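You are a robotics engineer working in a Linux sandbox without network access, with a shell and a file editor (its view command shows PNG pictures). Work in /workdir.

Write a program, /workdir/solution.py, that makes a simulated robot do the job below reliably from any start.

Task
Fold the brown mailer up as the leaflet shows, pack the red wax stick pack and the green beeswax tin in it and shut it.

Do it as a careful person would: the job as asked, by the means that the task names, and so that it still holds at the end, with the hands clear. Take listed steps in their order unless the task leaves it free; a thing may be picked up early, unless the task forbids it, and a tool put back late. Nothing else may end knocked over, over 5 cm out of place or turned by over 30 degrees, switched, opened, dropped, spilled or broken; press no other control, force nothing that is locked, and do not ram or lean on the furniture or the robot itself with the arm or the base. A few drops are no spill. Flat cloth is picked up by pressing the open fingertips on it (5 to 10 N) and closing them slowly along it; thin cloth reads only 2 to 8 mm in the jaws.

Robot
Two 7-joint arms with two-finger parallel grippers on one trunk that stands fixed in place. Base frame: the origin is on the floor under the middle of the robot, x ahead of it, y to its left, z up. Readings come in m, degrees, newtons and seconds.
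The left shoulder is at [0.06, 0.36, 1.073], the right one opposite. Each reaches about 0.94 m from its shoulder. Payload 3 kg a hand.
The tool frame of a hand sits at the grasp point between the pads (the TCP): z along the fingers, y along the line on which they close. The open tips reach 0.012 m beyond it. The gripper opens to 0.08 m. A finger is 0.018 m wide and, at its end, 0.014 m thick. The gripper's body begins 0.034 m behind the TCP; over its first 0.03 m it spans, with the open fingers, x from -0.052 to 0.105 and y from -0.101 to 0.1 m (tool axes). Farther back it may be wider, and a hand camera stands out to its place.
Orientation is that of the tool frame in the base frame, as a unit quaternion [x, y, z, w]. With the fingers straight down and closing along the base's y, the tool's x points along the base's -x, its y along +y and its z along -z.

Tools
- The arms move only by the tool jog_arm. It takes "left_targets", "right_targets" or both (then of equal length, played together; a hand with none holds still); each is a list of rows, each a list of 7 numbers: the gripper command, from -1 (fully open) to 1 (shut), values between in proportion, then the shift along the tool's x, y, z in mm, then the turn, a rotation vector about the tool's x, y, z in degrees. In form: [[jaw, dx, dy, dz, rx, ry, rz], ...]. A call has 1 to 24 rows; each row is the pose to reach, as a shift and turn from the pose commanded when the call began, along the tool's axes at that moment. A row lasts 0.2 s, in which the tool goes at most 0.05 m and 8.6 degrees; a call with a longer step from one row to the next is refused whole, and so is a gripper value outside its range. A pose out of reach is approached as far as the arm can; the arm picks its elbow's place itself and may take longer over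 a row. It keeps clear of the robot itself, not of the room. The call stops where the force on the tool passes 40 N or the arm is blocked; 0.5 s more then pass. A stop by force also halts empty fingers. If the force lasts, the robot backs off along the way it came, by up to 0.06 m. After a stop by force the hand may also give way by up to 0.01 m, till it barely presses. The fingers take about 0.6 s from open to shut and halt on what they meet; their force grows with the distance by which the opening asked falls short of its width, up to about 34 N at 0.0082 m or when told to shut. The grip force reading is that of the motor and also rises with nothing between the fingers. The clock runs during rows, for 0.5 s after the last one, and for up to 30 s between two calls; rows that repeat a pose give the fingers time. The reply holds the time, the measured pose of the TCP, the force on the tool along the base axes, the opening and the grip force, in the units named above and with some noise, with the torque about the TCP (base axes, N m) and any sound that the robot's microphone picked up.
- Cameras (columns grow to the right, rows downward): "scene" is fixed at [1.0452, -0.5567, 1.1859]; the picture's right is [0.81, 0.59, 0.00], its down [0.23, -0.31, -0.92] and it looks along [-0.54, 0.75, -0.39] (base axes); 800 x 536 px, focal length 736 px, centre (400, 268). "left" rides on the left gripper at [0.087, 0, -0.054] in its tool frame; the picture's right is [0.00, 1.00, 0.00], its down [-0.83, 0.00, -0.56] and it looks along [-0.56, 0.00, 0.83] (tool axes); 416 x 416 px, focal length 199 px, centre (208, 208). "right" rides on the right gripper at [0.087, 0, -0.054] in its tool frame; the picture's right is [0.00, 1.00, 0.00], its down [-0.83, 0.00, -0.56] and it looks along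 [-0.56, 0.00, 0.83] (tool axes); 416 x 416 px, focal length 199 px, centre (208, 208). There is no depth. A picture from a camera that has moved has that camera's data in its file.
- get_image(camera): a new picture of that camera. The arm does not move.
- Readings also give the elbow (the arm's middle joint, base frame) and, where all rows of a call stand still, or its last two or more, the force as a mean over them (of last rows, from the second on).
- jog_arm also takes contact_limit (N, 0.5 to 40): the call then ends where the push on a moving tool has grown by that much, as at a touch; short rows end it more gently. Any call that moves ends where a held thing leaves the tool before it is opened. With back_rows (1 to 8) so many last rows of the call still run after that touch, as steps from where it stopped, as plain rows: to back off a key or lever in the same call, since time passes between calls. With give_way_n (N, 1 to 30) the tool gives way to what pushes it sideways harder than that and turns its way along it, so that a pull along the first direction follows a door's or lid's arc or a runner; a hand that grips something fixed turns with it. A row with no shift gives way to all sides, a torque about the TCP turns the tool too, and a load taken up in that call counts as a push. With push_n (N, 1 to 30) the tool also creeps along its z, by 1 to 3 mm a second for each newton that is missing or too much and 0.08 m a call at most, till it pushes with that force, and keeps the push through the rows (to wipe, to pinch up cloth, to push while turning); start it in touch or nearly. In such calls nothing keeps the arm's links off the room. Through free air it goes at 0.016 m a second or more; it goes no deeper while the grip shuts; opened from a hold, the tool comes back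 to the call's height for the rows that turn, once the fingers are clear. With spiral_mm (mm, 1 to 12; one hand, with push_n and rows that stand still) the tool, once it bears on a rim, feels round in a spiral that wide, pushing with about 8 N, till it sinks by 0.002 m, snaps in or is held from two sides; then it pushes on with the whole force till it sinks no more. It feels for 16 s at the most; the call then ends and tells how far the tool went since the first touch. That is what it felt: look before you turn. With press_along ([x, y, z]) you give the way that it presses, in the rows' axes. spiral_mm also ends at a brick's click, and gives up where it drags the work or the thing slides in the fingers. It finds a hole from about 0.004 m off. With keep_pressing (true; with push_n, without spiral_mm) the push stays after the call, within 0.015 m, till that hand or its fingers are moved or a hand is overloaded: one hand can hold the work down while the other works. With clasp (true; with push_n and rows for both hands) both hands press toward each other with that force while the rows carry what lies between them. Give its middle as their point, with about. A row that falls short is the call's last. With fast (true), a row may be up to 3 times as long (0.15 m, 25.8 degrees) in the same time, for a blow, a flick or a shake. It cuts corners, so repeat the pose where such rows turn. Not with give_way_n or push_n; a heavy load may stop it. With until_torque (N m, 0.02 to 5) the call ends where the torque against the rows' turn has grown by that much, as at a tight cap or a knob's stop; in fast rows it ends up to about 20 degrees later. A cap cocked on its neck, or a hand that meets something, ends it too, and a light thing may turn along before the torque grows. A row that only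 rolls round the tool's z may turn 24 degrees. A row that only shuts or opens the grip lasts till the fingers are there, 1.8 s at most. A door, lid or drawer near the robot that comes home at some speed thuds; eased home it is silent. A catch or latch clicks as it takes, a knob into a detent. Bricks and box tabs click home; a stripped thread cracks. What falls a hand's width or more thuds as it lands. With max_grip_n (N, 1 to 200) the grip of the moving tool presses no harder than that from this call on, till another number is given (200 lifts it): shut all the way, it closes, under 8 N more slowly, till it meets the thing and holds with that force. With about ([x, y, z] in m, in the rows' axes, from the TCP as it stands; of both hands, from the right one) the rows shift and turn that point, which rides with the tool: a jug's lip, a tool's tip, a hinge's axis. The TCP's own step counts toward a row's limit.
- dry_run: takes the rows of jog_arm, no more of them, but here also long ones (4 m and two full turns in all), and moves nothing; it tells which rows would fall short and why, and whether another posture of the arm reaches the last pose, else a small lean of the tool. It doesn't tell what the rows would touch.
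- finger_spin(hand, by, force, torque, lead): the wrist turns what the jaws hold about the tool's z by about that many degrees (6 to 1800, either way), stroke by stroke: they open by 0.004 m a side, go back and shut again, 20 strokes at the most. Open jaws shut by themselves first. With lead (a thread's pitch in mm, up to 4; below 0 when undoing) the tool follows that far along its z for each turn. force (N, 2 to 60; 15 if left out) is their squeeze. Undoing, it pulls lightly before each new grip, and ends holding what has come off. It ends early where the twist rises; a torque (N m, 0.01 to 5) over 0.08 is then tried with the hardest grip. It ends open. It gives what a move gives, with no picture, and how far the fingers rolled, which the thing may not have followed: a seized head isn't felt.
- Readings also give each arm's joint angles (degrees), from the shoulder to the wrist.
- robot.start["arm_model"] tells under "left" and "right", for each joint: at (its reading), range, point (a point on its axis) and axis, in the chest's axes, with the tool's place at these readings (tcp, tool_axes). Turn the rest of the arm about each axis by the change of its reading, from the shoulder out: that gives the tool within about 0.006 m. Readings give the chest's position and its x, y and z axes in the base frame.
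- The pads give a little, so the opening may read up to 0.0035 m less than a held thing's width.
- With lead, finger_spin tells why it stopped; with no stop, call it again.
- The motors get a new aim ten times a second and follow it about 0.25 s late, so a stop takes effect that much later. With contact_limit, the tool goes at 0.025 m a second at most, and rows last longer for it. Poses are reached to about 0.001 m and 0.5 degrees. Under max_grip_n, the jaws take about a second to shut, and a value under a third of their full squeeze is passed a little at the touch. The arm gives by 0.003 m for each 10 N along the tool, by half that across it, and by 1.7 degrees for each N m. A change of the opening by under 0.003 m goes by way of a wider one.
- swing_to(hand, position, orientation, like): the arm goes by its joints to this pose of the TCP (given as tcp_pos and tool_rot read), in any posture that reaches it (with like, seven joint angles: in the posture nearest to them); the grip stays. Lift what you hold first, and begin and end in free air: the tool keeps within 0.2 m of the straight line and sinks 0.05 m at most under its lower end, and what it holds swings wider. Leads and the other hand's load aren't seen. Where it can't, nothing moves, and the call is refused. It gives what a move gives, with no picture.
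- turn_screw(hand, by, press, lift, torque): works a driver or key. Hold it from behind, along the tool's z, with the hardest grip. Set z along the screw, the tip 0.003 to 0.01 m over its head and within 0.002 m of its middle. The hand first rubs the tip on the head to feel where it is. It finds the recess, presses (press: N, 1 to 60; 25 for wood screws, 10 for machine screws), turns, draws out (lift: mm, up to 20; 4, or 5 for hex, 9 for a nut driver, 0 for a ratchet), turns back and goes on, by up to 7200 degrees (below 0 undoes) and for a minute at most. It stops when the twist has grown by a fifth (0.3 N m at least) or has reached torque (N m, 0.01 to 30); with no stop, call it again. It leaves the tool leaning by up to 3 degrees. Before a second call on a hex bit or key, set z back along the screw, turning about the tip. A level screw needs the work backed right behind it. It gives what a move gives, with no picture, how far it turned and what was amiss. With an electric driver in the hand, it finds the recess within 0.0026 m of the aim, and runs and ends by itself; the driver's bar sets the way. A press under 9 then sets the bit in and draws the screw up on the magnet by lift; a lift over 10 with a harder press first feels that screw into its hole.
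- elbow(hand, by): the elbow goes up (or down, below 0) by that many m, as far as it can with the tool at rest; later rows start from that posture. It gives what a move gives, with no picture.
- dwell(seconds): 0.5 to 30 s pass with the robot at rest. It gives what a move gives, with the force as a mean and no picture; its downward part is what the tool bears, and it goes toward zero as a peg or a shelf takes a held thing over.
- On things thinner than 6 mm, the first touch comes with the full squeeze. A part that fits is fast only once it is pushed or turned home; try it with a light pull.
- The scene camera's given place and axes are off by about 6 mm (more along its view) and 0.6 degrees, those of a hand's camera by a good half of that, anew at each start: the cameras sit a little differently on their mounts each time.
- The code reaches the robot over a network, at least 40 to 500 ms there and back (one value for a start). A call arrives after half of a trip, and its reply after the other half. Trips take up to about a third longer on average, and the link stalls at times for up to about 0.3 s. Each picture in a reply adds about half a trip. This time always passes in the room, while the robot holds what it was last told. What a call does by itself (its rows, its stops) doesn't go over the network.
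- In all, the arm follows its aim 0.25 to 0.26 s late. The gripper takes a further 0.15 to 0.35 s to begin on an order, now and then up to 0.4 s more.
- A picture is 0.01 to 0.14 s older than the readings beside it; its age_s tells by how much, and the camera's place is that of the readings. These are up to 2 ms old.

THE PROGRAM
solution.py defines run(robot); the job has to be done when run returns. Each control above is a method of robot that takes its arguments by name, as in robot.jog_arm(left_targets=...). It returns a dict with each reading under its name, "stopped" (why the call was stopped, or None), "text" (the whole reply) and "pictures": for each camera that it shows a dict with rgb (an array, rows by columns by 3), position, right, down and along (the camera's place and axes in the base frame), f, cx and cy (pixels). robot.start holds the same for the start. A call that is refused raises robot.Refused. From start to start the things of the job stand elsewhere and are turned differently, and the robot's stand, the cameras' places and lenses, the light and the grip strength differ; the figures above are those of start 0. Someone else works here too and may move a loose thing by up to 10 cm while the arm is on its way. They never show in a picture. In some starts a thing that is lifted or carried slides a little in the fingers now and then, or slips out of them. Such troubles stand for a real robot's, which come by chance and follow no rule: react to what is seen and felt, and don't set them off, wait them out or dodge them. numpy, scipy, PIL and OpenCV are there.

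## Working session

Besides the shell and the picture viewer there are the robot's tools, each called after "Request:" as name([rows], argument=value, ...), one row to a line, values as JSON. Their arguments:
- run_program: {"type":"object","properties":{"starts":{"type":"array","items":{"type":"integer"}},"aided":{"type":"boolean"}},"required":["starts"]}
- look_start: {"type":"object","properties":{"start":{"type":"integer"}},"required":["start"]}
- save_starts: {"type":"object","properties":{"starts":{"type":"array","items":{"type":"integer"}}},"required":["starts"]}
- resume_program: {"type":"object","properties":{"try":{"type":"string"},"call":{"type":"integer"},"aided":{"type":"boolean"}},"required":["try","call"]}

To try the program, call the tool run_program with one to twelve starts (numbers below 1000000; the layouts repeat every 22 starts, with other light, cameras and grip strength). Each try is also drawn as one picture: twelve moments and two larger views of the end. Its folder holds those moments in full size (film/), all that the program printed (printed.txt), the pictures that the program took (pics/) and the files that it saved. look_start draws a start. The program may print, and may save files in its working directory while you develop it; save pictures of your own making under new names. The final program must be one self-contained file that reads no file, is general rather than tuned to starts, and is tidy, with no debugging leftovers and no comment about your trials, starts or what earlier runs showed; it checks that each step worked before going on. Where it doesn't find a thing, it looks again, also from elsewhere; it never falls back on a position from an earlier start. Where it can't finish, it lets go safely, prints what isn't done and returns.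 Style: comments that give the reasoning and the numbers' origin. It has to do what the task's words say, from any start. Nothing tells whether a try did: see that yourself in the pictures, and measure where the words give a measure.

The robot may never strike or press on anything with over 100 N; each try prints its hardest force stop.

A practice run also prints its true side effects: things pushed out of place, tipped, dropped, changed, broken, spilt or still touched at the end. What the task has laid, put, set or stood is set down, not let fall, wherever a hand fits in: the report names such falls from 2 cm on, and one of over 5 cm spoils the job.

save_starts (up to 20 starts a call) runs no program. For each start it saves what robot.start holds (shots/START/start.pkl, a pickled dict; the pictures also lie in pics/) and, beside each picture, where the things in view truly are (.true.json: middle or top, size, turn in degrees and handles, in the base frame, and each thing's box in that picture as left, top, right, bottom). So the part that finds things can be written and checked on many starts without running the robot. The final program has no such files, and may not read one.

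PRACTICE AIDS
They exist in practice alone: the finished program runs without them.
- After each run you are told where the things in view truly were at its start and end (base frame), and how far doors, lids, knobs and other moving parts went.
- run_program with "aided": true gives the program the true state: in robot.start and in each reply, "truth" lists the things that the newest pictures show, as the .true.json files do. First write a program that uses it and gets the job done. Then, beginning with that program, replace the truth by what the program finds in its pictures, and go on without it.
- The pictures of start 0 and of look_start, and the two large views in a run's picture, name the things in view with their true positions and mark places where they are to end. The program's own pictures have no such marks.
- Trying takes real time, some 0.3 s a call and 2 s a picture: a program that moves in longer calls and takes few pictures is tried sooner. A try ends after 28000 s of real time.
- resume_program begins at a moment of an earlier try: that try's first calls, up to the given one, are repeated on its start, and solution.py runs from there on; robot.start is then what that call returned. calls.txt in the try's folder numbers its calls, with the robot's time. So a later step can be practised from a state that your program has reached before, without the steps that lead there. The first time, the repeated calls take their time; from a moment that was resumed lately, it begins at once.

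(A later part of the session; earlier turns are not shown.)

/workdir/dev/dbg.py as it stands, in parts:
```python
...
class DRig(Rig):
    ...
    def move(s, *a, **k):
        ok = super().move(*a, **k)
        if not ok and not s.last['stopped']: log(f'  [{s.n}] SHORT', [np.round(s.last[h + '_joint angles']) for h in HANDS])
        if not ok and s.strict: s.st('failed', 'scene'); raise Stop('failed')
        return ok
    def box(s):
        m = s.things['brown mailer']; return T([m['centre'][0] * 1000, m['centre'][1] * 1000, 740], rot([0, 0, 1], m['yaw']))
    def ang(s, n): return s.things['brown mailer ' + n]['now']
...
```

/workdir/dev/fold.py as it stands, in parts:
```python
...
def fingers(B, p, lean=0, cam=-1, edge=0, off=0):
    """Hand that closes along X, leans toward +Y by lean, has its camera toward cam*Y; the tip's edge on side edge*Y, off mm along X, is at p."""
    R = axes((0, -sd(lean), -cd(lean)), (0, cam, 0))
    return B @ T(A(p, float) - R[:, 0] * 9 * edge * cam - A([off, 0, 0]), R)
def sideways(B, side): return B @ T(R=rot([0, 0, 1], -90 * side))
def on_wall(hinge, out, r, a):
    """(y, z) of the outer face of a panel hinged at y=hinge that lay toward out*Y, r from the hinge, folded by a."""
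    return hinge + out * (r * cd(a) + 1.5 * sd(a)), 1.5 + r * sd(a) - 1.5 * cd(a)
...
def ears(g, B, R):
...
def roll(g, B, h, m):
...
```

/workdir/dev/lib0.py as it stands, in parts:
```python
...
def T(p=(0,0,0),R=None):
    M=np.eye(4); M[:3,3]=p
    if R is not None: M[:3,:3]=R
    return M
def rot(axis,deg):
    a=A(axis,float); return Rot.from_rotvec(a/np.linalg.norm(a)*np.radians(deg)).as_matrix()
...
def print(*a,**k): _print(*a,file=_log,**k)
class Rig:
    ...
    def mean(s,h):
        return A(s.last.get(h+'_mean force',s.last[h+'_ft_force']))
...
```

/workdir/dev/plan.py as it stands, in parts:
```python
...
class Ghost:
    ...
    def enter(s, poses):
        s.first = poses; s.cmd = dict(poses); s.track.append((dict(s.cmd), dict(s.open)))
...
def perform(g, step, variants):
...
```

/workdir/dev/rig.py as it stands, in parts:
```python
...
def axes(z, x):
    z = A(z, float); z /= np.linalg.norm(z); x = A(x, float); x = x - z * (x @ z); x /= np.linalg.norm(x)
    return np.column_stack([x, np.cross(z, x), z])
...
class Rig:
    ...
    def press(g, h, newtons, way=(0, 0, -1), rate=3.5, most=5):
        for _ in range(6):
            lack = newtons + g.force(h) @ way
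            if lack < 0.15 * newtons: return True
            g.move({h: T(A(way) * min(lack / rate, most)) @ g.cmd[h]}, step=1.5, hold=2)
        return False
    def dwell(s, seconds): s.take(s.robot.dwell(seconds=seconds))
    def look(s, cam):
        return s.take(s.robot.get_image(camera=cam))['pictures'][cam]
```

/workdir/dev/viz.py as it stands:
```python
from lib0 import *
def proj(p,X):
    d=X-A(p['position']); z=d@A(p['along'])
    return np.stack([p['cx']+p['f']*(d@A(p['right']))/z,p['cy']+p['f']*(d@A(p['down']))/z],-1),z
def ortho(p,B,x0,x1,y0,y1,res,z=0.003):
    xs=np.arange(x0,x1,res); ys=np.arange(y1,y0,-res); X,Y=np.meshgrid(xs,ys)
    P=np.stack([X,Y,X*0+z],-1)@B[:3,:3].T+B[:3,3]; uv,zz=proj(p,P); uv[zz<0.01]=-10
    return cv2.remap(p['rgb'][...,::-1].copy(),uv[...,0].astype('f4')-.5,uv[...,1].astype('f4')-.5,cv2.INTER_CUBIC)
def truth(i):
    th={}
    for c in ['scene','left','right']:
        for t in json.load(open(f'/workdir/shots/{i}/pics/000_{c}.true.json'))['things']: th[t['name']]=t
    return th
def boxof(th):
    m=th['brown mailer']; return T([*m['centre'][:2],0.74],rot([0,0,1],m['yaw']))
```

View /workdir/pics/v.png

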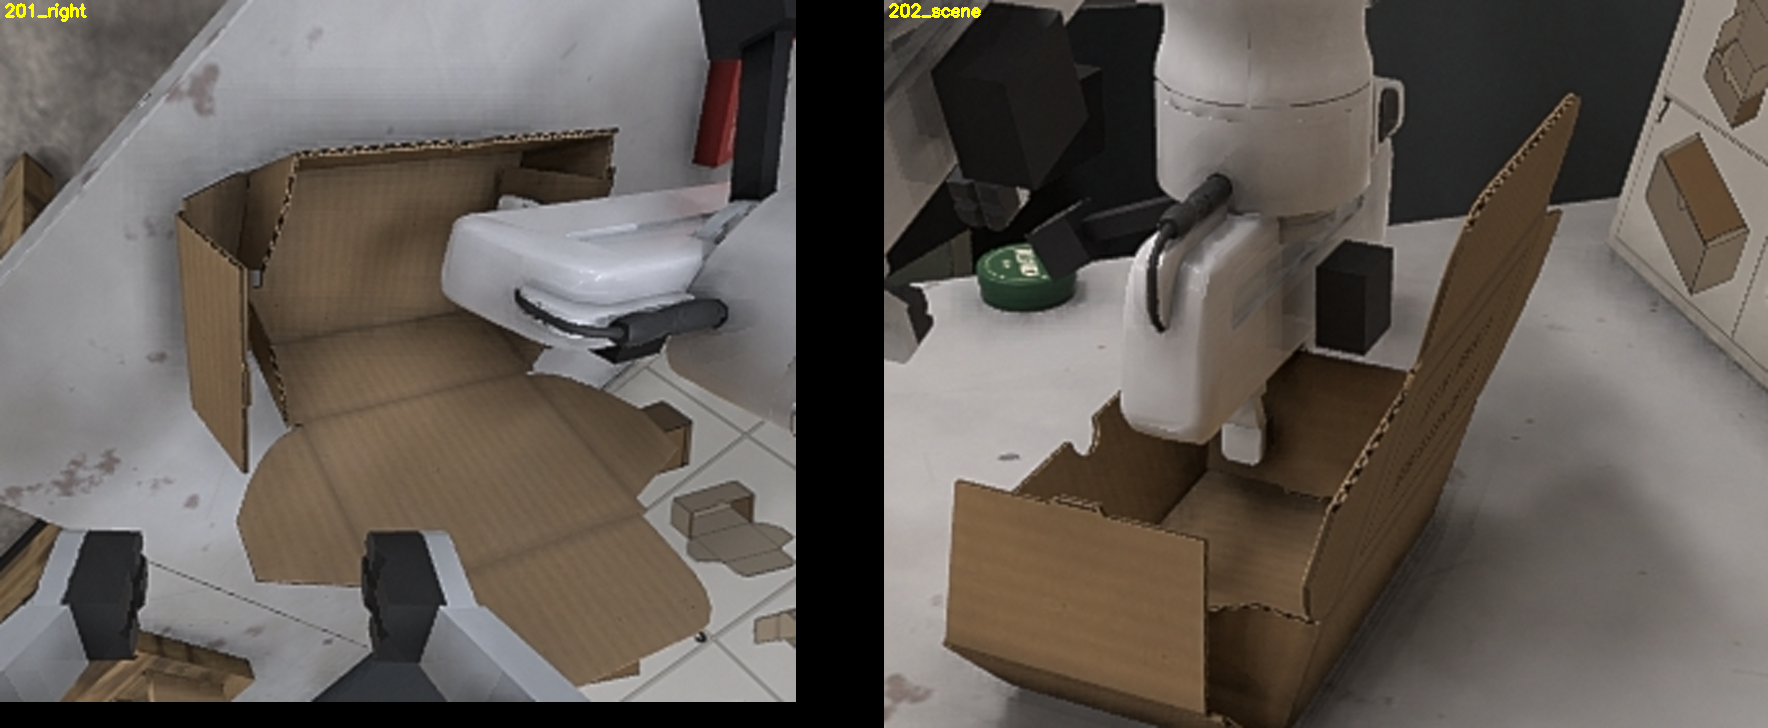

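```bash
cd /workdir
cut -c1-170 runs/014_start16/log.txt | sed 's/l([^)]*)//; s/ t0//' | head -70
```

```text
[1] start l [-227.8  171.   301.4] F[-0.3  0.7  0. ] r [ 89.1 -99.2 290.5] F[-0.6 -0.   0. ]  | [0. 0. 1.] -43.0
[4] down l [-147.7   74.3    0.8] F[0.2 0.3 0.5] r [146.8  75.1   0.8] F[-0.4  0.2 -0.2]  | [0. 0. 1.] -43.0
[5] sq l [-140.1   74.9    0.8] F[-6.2  0.2  0.1] r [142.   74.3   1.5] F[ 6.6 -0.1  0.2]  | [ 1. -1.  1.] -43.0
[6] 40 l [-129.1   75.6   31.7] F[-8.7  1.2  5.8] r [129.9  75.1  34. ] F[ 6.2 -0.8  4.6] LBE=40 RBE=43 | [ 1. -0.  2.] -43.0
[7] rel l [-148.3   74.8   28.8] F[-0.  -0.2 -0.1] r [149.1  75.8  30. ] F[-0.2  0.3  0.1] LBE=16 RBE=18 | [ 1. -0.  2.] -43.0
[9] top60 l [-113.4   74.7   32.1] F[-1.5 -0.2  0.4] r [112.9  75.   31.5] F[ 1.2 -0.1  1.5] LBE=63 RBE=72 | [4. 1. 1.] -42.0
[10]    rel l [-133.5   74.4    6.7] F[-9.4 -0.4  4.6] r [135.1  75.4  11.5] F[9.5 0.3 6.5] LBE=28 RBE=37 | [4. 1. 1.] -42.0
[11] top90 l [-95.   75.2  35.6] F[-0.9 -0.  -0.2] r [95.8 74.9 35.5] F[ 1.  -0.  -0.2] LBE=94 LOW=0 RBE=85 | [-2.  1.  2.] -43.0
[12]    rel l [-133.9   75.3    6.5] F[-12.9   0.8   7.1] r [135.2  75.7   9.8] F[ 7.7 -1.1  5. ] LBE=30 RBE=34 | [ 1. -0.  2.] -43.0
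[13] top90 l [-95.7  74.4  35.4] F[-0.6  0.1 -0.1] r [95.8 75.7 35.9] F[ 1.  -0.3 -0.2] LBE=93 RBE=85 | [-2.  1.  3.] -43.0
[14]    rel l [-134.4   75.3    6.2] F[-13.5   0.3   6.8] r [134.1  75.4  11.5] F[9.  0.3 5.9] LBE=29 LLW=0 RBE=37 | [1. 1. 2.] -43.0
[15] top90 l [-95.3  75.3  36.7] F[-0.8  0.1  0.1] r [94.8 74.6 36.3] F[ 1.  -0.3 -0.2] LBE=93 LLW=0 RBE=88 | [-1.  1.  2.] -43.0
[15] waited l [-95.3  75.3  36.7] F[-0.8  0.   0. ] r [94.9 74.5 36.3] F[ 0.8  0.  -0. ] LBE=93 LLW=0 RBE=88 | [-1.  1.  2.] -43.0
[16]    rel l [-130.2   73.7    6.7] F[ 0.2 -0.2 -0.2] r [130.2  75.1   6.9] F[-0.1 -0.2 -0.3] LBE=53 LLW=0 RBE=51 | [-1.  1.  1.] -43.0
[17] top120 l [-77.7  75.8  31.5] F[-0.4  0.1  0.4] r [78.1 75.4 32.3] F[0.1 0.2 0.4] LBE=121 RBE=117 | [-1.  2.  1.] -43.0
[18]    rel l [-126.1   75.2   18.6] F[ 0.2 -0.   0.1] r [124.6  75.6  18. ] F[ 0.3 -0.2  0. ] LBE=62 RBE=60 | [-1.  2.  1.] -43.0
[19] top120 l [-77.   75.3  32. ] F[-1.  -0.   0.5] r [76.1 75.3 32.2] F[ 0.7 -0.2  0.4] LBE=121 RBE=120 | [-1.  2.  2.] -43.0
[20]    rel l [-125.7   75.5   17.4] F[ 0.1  0.  -0. ] r [126.   74.7  17.3] F[ 0.2  0.4 -0.4] LBE=66 RBE=65 | [-1.  2.  1.] -43.0
[21] top140 l [-67.3  73.3  25.4] F[-0.8  0.2  0.2] r [67.4 75.3 24.4] F[ 0.8 -0.1  0.5] LBE=140 RBE=139 | [0. 1. 2.] -42.0
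[22]    rel l [-122.6   75.7   24. ] F[ 0.1 -0.4 -0. ] r [122.4  74.7  22.8] F[ 0.1 -0.1 -0.1] LBE=74 RBE=73 | [0. 1. 1.] -43.0
[23] top160 l [-61.   74.6  13.2] F[-0.1 -0.4  0.9] r [60.7 74.3 13.7] F[-0.   0.1  0.6] LBE=161 RBE=160 | [0. 1. 2.] -43.0
[24]    rel l [-122.3   75.1   23.9] F[-0.2 -0.2 -0.2] r [121.5  73.8  23.5] F[0.2 0.4 0. ] LBE=85 RBE=84 | [0. 1. 2.] -43.0
  stopped: stopped in row 11 (left hand): the force on the tool passed its limit at 40 N (the reading
[25] top175 l [-58.9  74.1   7.9] F[-4.8  1.  11. ] r [58.5 74.5  7.4] F[-2.  -2.9  6.6] LBE=170 RBE=172 | [0. 1. 2.] -43.0
[26]    rel l [-118.2   75.4   28.3] F[-0.5 -0.2  0. ] r [118.2  76.4  28.8] F[ 0.4 -0.1 -0.1] LBE=92 RBE=92 | [0. 1. 1.] -43.0
[27] waited l [-118.2   75.5   28.3] F[ 0.   0.  -0.3] r [118.2  76.4  28.8] F[-0.7 -0.5 -0.9] LBE=92? RBE=92? | [0. 1. 1.] -43.0
```

```bash
cd /workdir; ls pics; python3 - <<'E'
import sys; sys.path.insert(0,'dev')
import json,cv2,pickle,numpy as np
from viz import *
best=[]
for i in range(22):
    st=pickle.load(open(f'shots/{i}/start.pkl','rb')); th=truth(i); l=th.get('mailer leaflet')
    if not l: continue
    L=T([l['centre'][0],l['centre'][1],.74],rot([0,0,1],l['yaw']))@T([0,-.06,0],rot([1,0,0],68))
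    p=st['pictures']['scene']
    c=np.array([[x,y,0,1] for x in (-.21,.21) for y in (0,.318)])@L.T
    uv,z=proj(p,c[:,:3])
    if (uv>0).all() and (uv[:,0]<800).all() and (uv[:,1]<536).all(): best.append((cv2.contourArea(cv2.convexHull(uv.astype('f4'))),i,L,p))
best.sort(key=lambda b:-b[0]); print([(int(b[0]),b[1]) for b in best])
_,i,L,p=best[0]
cv2.imwrite('pics/v.png',ortho(p,L,-.22,.22,0,.325,.0004,0))
E
```

```text
all.png
hand.png
v.png
[(64203, 17), (63794, 21), (46723, 13), (44145, 8), (42561, 11), (30705, 7)]
```

View /workdir/pics/v.png

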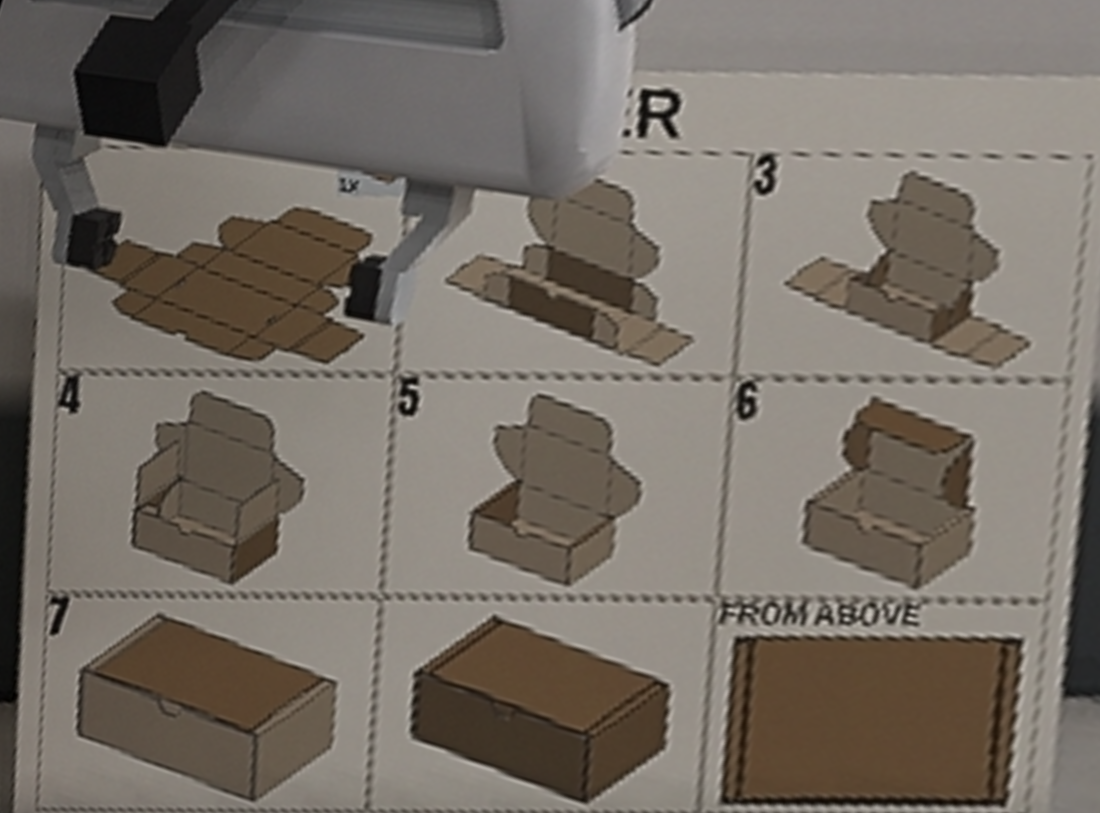

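```bash
cd /workdir; cat > dev/exp.py <<'E'
from dbg import *
from fold import *
def rev(g,B):
    H,P='left','right'
    hold=lambda z: fingers(sideways(B,-1),(25,175,3+z),20,1,1)
    def at(r,a):
        return B @ T((30, -51.5-r*cd(a), 1.5+r*sd(a)), axes((0, cd(a), -sd(a)), (1, 0, 0)))
    g.enter({H:hold(130),P:at(130,82)})
    g.move({H:hold(8),P:at(70,82)},opening={H:56,P:40}); g.move({H:hold(-2)},step=1.2,hold=2); g.press(H,24)
    a=82
    for to in (72,62,50):
        g.move({P:[at(70,a),at(42,a)]},step=20); g.move({P:g.cmd[P]},opening=0,max_grip_n=15)
        g.move({P:[at(42,(a+to)/2),at(42,to)]},step=5,turn=4,hold=2); g.st(f'to {to}','right')
        g.move({P:g.cmd[P]},opening=60,hold=2); g.st('rel','right')
        if g.real: a=g.ang('front wall')
        g.move({P:at(75,a)},opening=60); g.dwell(2); g.st('rel','right'); g.move({P:g.cmd[P]},opening=40)
    g.move({P:at(130,82)})
def over(g,B):
    P='right'; x=45
    def push(r, a, lean): return fingers(B, (x, *on_wall(-51.5, -1, r, a)), -lean, -1, 1)
    g.enter({P: fingers(B, (0, -140, 150), 0, -1, 1)})
    g.move({P:[push(80,40,20),push(50,45,26)]+[push(45,a,28) for a in (65,80,95,110,128)]},step=12,opening=40); g.move({P: push(45, 141, 28)}, step=3, hold=1)
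    for N in (9,15,20,26):
        g.press(P, N, B[:3, :3] @ (0, sd(145), cd(145)), 2, 4); g.st(f'N {N}','right')
    g.dwell(5); g.st('held','right')
    g.move({P: [push(45, a, 28) for a in (140, 130, 115, 100, 85, 66)]}, step=12); g.st('rel','right')
def run(robot):
    g=DRig(robot); g.look('scene'); B=g.B=g.box(); g.strict=False
    g.move({'left':T(-200*B[:3,0]-100*B[:3,1])@g.cmd['left']}) 
    perform(g, rev, [(B,)]); perform(g, over, [(B,)])
E
```

```text
(no output)
```

Request:
resume_program(try="026_start16", call=74, aided=true)

```text
start 16: the program ran to its end; ended at 256 s after 60 calls; force stops 0; side effects: kit box left inner is still touched; picture: runs/033_start16/film.png
truly, at the start (base frame, m): brown mailer middle [0.532, -0.045, 0.741], turned -43.0 degrees; red wax stick pack middle [0.471, 0.191, 0.748], turned 27.0 degrees; brown mailer inside top [0.534, -0.042, 0.743], turned -43.0 degrees; green beeswax tin middle [0.334, 0.148, 0.749], turned -48.0 degrees; brown mailer right front ear middle [0.556, -0.177, 0.741], turned to -0.0 degrees (shut 90.0, open 0.0); brown mailer front wall middle [0.476, -0.105, 0.741], turned to 0.0 degrees (shut 90.0, open 0.0); brown mailer right outer wall middle [0.619, -0.126, 0.741], turned to -0.0 degrees (shut 90.0, open 0.0); brown mailer right wall top middle [0.644, -0.149, 0.741], turned to -0.0 degrees (shut 90.0, open 0.0); brown mailer right inner wall middle [0.668, -0.171, 0.741], turned to -0.0 degrees (shut 90.0, open 0.0); brown mailer left lid wing middle [0.569, 0.142, 0.741], turned to 0.0 degrees (shut 90.0, open 0.0); brown mailer left back ear middle [0.507, 0.087, 0.741], turned to 0.0 degrees (shut 90.0, open 0.0); brown mailer right back ear middle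 [0.665, -0.059, 0.741], turned to 0.0 degrees (shut 90.0, open 0.0); mailer leaflet middle [0.778, 0.236, 0.887], turned -47.0 degrees; brown mailer left inner wall middle [0.395, 0.081, 0.741], turned to -0.0 degrees (shut 90.0, open 0.0); brown mailer left front ear middle [0.398, -0.032, 0.741], turned to -0.0 degrees (shut 90.0, open 0.0); brown mailer back wall middle [0.587, 0.015, 0.741], turned to -0.0 degrees (shut 90.0, open 0.0)
truly, at the end (base frame, m): brown mailer middle [0.534, -0.045, 0.742], turned -42.0 degrees; red wax stick pack middle [0.471, 0.191, 0.748], turned 27.0 degrees; brown mailer inside top [0.537, -0.042, 0.743], turned -42.0 degrees; green beeswax tin middle [0.334, 0.148, 0.749], turned -48.0 degrees; brown mailer left inner wall middle [0.396, 0.08, 0.741], turned to 0.8 degrees (shut 90.0, open 0.0); brown mailer left wall top middle [0.421, 0.058, 0.741], turned to -0.7 degrees (shut 90.0, open 0.0); brown mailer front wall middle [0.501, -0.081, 0.772], turned to 94.6 degrees (shut 90.0, open 0.0); brown mailer left outer wall middle [0.446, 0.035, 0.741], turned to -0.0 degrees (shut 90.0, open 0.0); brown mailer right front ear middle [0.569, -0.16, 0.771], turned to -34.5 degrees (shut 90.0, open 0.0); brown mailer left back ear middle [0.492, 0.069, 0.77], turned to -1.0 degrees (shut 90.0, open 0.0); brown mailer left front ear middle [0.416, -0.021, 0.771], turned to -34.5 degrees (shut 90.0, open 0.0); brown mailer right outer wall middle [0.622, -0.125, 0.742], turned to 0.2 degrees (shut 90.0, open 0.0); brown mailer left lid wing middle [0.506, 0.072, 0.851], turned to 0.3 degrees (shut 90.0, open 0.0); brown mailer right wall top middle [0.647, -0.147, 0.742], turned to -0.6 degrees (shut 90.0, open 0.0); brown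 mailer back wall middle [0.572, -0.003, 0.772], turned to 81.2 degrees (shut 90.0, open 0.0); brown mailer right back ear middle [0.652, -0.075, 0.77], turned to -1.0 degrees (shut 90.0, open 0.0)
truly, parts that move: brown mailer right front ear turns from 90 (shut) to 0 (open) degrees: -0 at the start, -68.1 to -0 on the way, -34.5 at the end; brown mailer front wall turns from 90 (shut) to 0 (open) degrees: 0 at the start, 0 to 159.6 on the way, 94.6 at the end; brown mailer right outer wall turns from 90 (shut) to 0 (open) degrees: -0 at the start, -0 to 0.5 on the way, 0.2 at the end; brown mailer right wall top turns from 90 (shut) to 0 (open) degrees: -0 at the start, -0.6 to -0 on the way, -0.6 at the end; brown mailer right inner wall turns from 90 (shut) to 0 (open) degrees: -0 at the start, -0 to 0.6 on the way, 0.6 at the end; brown mailer left lid wing turns from 90 (shut) to 0 (open) degrees: 0 at the start, 0 to 0.3 on the way, 0.3 at the end; brown mailer left back ear turns from 90 (shut) to 0 (open) degrees: 0 at the start, -1.1 to 0 on the way, -1 at the end; brown mailer right back ear turns from 90 (shut) to 0 (open) degrees: 0 at the start, -1.1 to 0 on the way, -1 at the end
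```

```bash
cd /workdir; dev/L 40 260
```

```text
== 033_start16 19:07:18
rev 34 L 43lim R 37lim c 149 sw [26, 55] []
[12] 179s to 72 l(-166,25,5.1|-2,5,23) r(29,-64,42|-2,-2,1) B=82? F=72? box(0,0,2) 0 t0?
[14] 181s rel l(-166,25,5.1|-1,3,23) r(30,-64,42|-0,-0,0) B=82? F=72? box(0,0,2) 0 t0?
[17] 185s rel l(-166,25,5.1|-1,4,23) r(31,-75,73|1,0,0) B=82? F=72? box(0,0,2) 0 t0?
[22] 195s to 62 l(-166,25,5.1|-2,4,23) r(31,-72,39|4,1,1) B=82? F=62? box(1,-1,2) 0 t0?
[24] 197s rel l(-166,25,5.1|-1,3,22) r(29,-72,39|0,1,-0) B=82? F=65? box(1,-1,2) 0 t0?
[27] 201s rel l(-166,25,5.1|-3,4,23) r(30,-82,69|0,-0,0) B=82? F=65? box(1,-1,2) 0 t0?
[32] 212s to 50 l(-166,24,5.1|-2,4,23) r(30,-79,34|-3,2,-0) B=82? F=50? box(1,-1,2) 0 t0?
[34] 214s rel l(-166,24,5.1|0,3,23) r(30,-79,34|0,0,0) B=82? F=65? box(1,-1,2) 0 t0?
[37] 218s rel l(-166,24,5.1|-1,3,22) r(30,-85,70|0,0,1) B=82? F=65? box(1,-1,2) 0 t0?
over 37 L 50 R 43jump c 132 sw [40] []
[47] 237s N 9 l(-166,24,5.1|-0,3,22) r(44,-24,26|1,-4,8) B=82? F=143? lfe=-12? rfe=-12? box(1,-1,1) 0 t0?
[51] 242s N 15 l(-166,24,5.1|-1,2,23) r(44,-22,23|-0,-7,11) B=82? F=148? lfe=-25? rfe=-25? box(1,-1,1) 0 t0?
[54] 245s N 20 l(-166,24,5.2|-1,3,22) r(45,-19,21|1,-10,16) B=81? F=151? lfe=-36? rfe=-36? box(1,1,1) 1 t0?
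[56] 247s N 26 l(-166,24,5.2|1,3,23) r(44,-18,20|1,-12,20) B=81? F=154? lfe=-46? rfe=-46? box(1,1,1) 1 t0?
[58] 253s held l(-166,24,5.1|-1,3,23) r(44,-16,17|2,-6,12) B=81? F=160? lfe=-68? rfe=-68? box(1,1,1) 1 t0?
[60] 256s rel l(-166,24,5.1|-0,2,22) r(45,-79,38|-0,0,-0) B=81? F=95? lfe=-34? rfe=-34? box(1,1,2) 1 t0?
```

```bash
cd /workdir
cat > dev/card.py <<'E'
from plan import *
def hinge(parent, at, out, angle):
    """Frame of a panel: origin on its hinge, y across the panel, z toward its inner face."""
    return parent @ T((*at, 0), rot([0, 0, 1], out)) @ T(R=rot([1, 0, 0], angle))
def box(w, l, w2=None): return [(-w, 0), (w, 0), (w2 or w, l), (-(w2 or w), l)]
def panels(front=0, back=0, lid=0, tuck=0, ears=(0, 0, 0, 0), sides=((0, 0, 0), (0, 0, 0)), wings=(0, 0)):
    """ears: left front, right front, left back, right back."""
    base = T((0, 0, 1.5)); P = {'base': (base @ T((0, -51.5, 0)), box(88.3, 103))}
    F = hinge(base, (0, -51.5), 180, front); K = hinge(base, (0, 51.5), 0, back); L = hinge(K, (0, 60.8), 0, lid)
    P.update(front=(F, box(85, 60)), back=(K, box(85, 60.8)), lid=(L, box(77, 99.7)))
    P['tuck'] = hinge(L, (0, 99.7), 0, tuck), [(-71.5, 0), (71.5, 0), (71.5, 32), (65, 47.5), (49.5, 54), (-49.5, 54), (-65, 47.5), (-71.5, 32)]
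    for i, m in enumerate((-1, 1)):
        n = 'LR'[i]
        for name, W, s, e in ((n + 'F', F, -m, ears[i]), (n + 'B', K, m, ears[2 + i])):
            P[name] = hinge(W, (85 * s, 0), -90 * s, e), [(-s * r, d) for r, d in ((3.5, 0), (59, 0), (59, 22), (43.5, 47), (3.5, 47))]
        P[n + 'wing'] = hinge(L, (77 * m, 0), -90 * m, wings[i]), [(-m * r, d) for r, d in ((3, 0), (93, 0), (78, 38), (63, 51), (53, 51), (32, 43), (10, 28))]
        O = hinge(base, (88.3 * m, 0), -90 * m, sides[i][0]); U = hinge(O, (0, 61.1), 0, sides[i][1])
        P.update({n + 'outer': (O, box(53, 61.1)), n + 'top': (U, box(50, 6.7)), n + 'inner': (hinge(U, (0, 6.7), 0, sides[i][2]), box(48, 58, 45.5))})
    return P
def cloud(opening):
    def block(x0, x1, y0, y1, d0, d1, lo=None):
        g = np.stack(np.meshgrid(*[np.linspace(0, 1, max(2, int(abs(b - a) / 5) + 1)) for a, b in ((x0, x1), (y0, y1), (d0, d1))], indexing='ij'), -1).reshape(-1, 3)
        g = g[((g == 0) | (g == 1)).any(1)]; lo = lo or (x0, x1, y0, y1); t = g[:, 2]
        e = [a * (1 - t) + b * t for a, b in zip(lo, (x0, x1, y0, y1))]
        return np.c_[e[0] + (e[1] - e[0]) * g[:, 0], e[2] + (e[3] - e[2]) * g[:, 1], -(d0 + (d1 - d0) * t)]
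    o = opening / 2; two = lambda p: np.vstack([p, p * (1, -1, 1)]); a = np.linspace(0, 360, 40)
    return dict(pad=two(block(-9, 9, o, o + 14, 0, 20)), shank=two(np.vstack([block(-10.5, 10.5, o + 16, o + 26, 20, 40, (-9, 9, o + 3, o + 14)), block(-10.5, 10.5, o + 16, o + 26, 40, 46)])),
                body=np.vstack([block(-28, 28, -101, 101, 46, 100, (-18, 18, -97, 97)), block(-28, 28, -101, 101, 100, 122)]), box=block(-52, -30, -16, 16, 56, 95),
                cam=np.vstack([block(76, 108, -15, 15, 62, 100), block(32, 80, -6, 6, 90, 112)]), wrist=np.vstack([np.c_[44 * cd(a), 44 * sd(a), a * 0 - d] for d in range(122, 300, 8)]))
def touch(M, opening, P, skip=()):
    """Smallest gaps between the hand (pose in the box frame) and the panels."""
    out = []
    for part, pts in cloud(opening).items():
        w = pts @ M[:3, :3].T + M[:3, 3]
        if part != 'pad': out.append((w[:, 2].min(), part, 'table'))
        for name, (F, poly) in P.items():
            if (part, name) in skip: continue
            p = (w - F[:3, 3]) @ F[:3, :3]; a = A(poly, float); e = np.roll(a, -1, 0) - a
            n = np.c_[e[:, 1], -e[:, 0]] / np.linalg.norm(e, axis=1)[:, None]; n *= np.sign(((a - a.mean(0)) * n).sum(1))[:, None]
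            d = (p[:, :2] @ n.T - (a * n).sum(1)).max(1); z = np.abs(p[:, 2]) - 1.5
            c = np.hypot(np.maximum(d, 0), np.maximum(z, 0)).min(); ins = d < 0
            if ins.any() and p[ins, 2].min() < 0 < p[ins, 2].max() and c < 3: c = -min(-d.min(), p[ins, 2].max() + 1.5, 1.5 - p[ins, 2].min())
            out.append((c, part, name))
    return ' '.join(f'{p}/{n} {c:.0f}' for c, p, n in sorted(out)[:3])
E
cat > /tmp/t3.py <<'E'
import sys; sys.path.insert(0,'/workdir/dev')
from card import *
from fold import *
I=np.eye(4)
def on_ear(B, m, end, e, lean, yaw, z, r=36):
    R = rot([0,0,1], m*yaw) @ axes((0, sd(lean), -cd(lean)), (0,-1,0)); u=R[:,1]*np.sign(R[0,1])*m
    d=A([m*cd(e), -end*sd(e),0]); n=A([m*sd(e), end*cd(e),0])
    p=A([m*85,end*51.5,z])+r*d+n*(1.5+7*abs(n@u)+9*abs(n@R[:,0]))
    return B@T(p+47*u,R)
for e,lean,yaw,ear in ((-45,30,30,-14),(-30,30,30,-14),(-15,30,25,-15),(0,30,20,0),(30,30,10,30),(60,30,0,60),(90,30,0,90),(120,30,0,120),(145,32,0,145),(163,32,0,163)):
    print(e,touch(on_ear(I,1,1,e,lean,yaw,24),80,panels(88,89,ears=(-14,-14,-14,ear)),[('pad','RB')]))
for e,ear in ((-50,-14),(-15,-15),(30,30),(90,90),(120,120),(163,163)):
    print(e,touch(on_ear(I,1,-1,e,0,0,22),80,panels(88,80,ears=(-14,ear,-14,90)),[('pad','RF')]))
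E
python3 /tmp/t3.py
```

```text
-45 body/Rwing -25 shank/RB -11 body/lid -9
-30 shank/RB -16 body/Rwing -13 body/lid 3
-15 shank/RB -10 body/Rwing -4 shank/Rwing 3
0 shank/RB -11 body/Rwing 3 shank/Rwing 9
30 shank/RB -8 body/RB 14 pad/Router 16
60 shank/RB -6 cam/RF 16 pad/Rinner 16
90 shank/RB 0 cam/RF 16 pad/Rinner 16
120 shank/RB 5 body/RF 16 pad/Rinner 16
145 shank/RB 9 cam/RF 12 box/Rwing 16
163 cam/RF 5 box/Rwing 7 box/lid 10
-50 body/RF 12 body/front 16 shank/RF 19
-15 shank/RF 0 body/front 7 body/RF 8
30 shank/RF -7 body/front 7 body/RF 7
90 shank/RF -9 body/RF 7 pad/RB 14
120 shank/RF -5 body/RF 7 pad/RB 12
163 shank/RF 0 body/RF 7 body/front 8
```

```bash
cd /workdir; cat > /tmp/t3.py <<'E'
import sys; sys.path.insert(0,'/workdir/dev')
from card import *
from fold import *
def at(x,y,z,lean,yaw,m=1):
    R = rot([0,0,1], m*yaw) @ axes((0, sd(lean), -cd(lean)), (0,-1,0)); u=R[:,1]*np.sign(R[0,1])*m
    return T(A([m*x,y,z])+47*u,R)
sk=[('pad','RB'),('shank','RB')]
for yaw,lean in ((30,30),(45,30),(45,20),(60,20),(45,36)):
  for x,y,z in ((134,76,24),(130,80,24),(130,80,14)):
    print(yaw,lean,x,y,z,touch(at(x,y,z,lean,yaw),80,panels(60,89,ears=(-1,-1,-14,-14)),sk))
E
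python3 /tmp/t3.py
```

```text
30 30 134 76 24 body/Rwing 1 body/back 12 body/RB 13
30 30 130 80 24 body/Rwing -5 body/RB 10 body/back 10
30 30 130 80 14 body/Rwing -2 body/RB 2 body/back 6
45 30 134 76 24 body/Rwing 7 body/RB 18 pad/Router 21
45 30 130 80 24 body/Rwing 2 body/RB 14 body/back 19
45 30 130 80 14 body/Rwing 5 body/RB 7 cam/table 14
45 20 134 76 24 body/Rwing -8 body/RB 14 body/back 16
45 20 130 80 24 body/Rwing -16 body/RB 12 body/back 12
45 20 130 80 14 body/Rwing -14 body/RB 3 body/back 10
60 20 134 76 24 body/Rwing 0 body/RB 18 shank/Rwing 21
60 20 130 80 24 body/Rwing -10 body/RB 15 shank/Rwing 19
60 20 130 80 14 body/Rwing -8 body/RB 7 pad/Router 18
45 36 134 76 24 cam/table 11 body/Rwing 14 pad/Router 20
45 36 130 80 24 body/Rwing 9 cam/table 11 body/RB 17
45 36 130 80 14 cam/table 1 body/RB 10 body/Rwing 13
```

```bash
cd /workdir; ls; ls dev
```

```text
__pycache__
dev
pics
runs
shots
solution.py
start0
L
M
__pycache__
arm.py
card.py
dbg.py
e1.py
exp.py
fold.py
lay.py
lib0.py
mk.sh
model.pkl
plan.py
rig.py
v1.py
virt.py
viz.py
```

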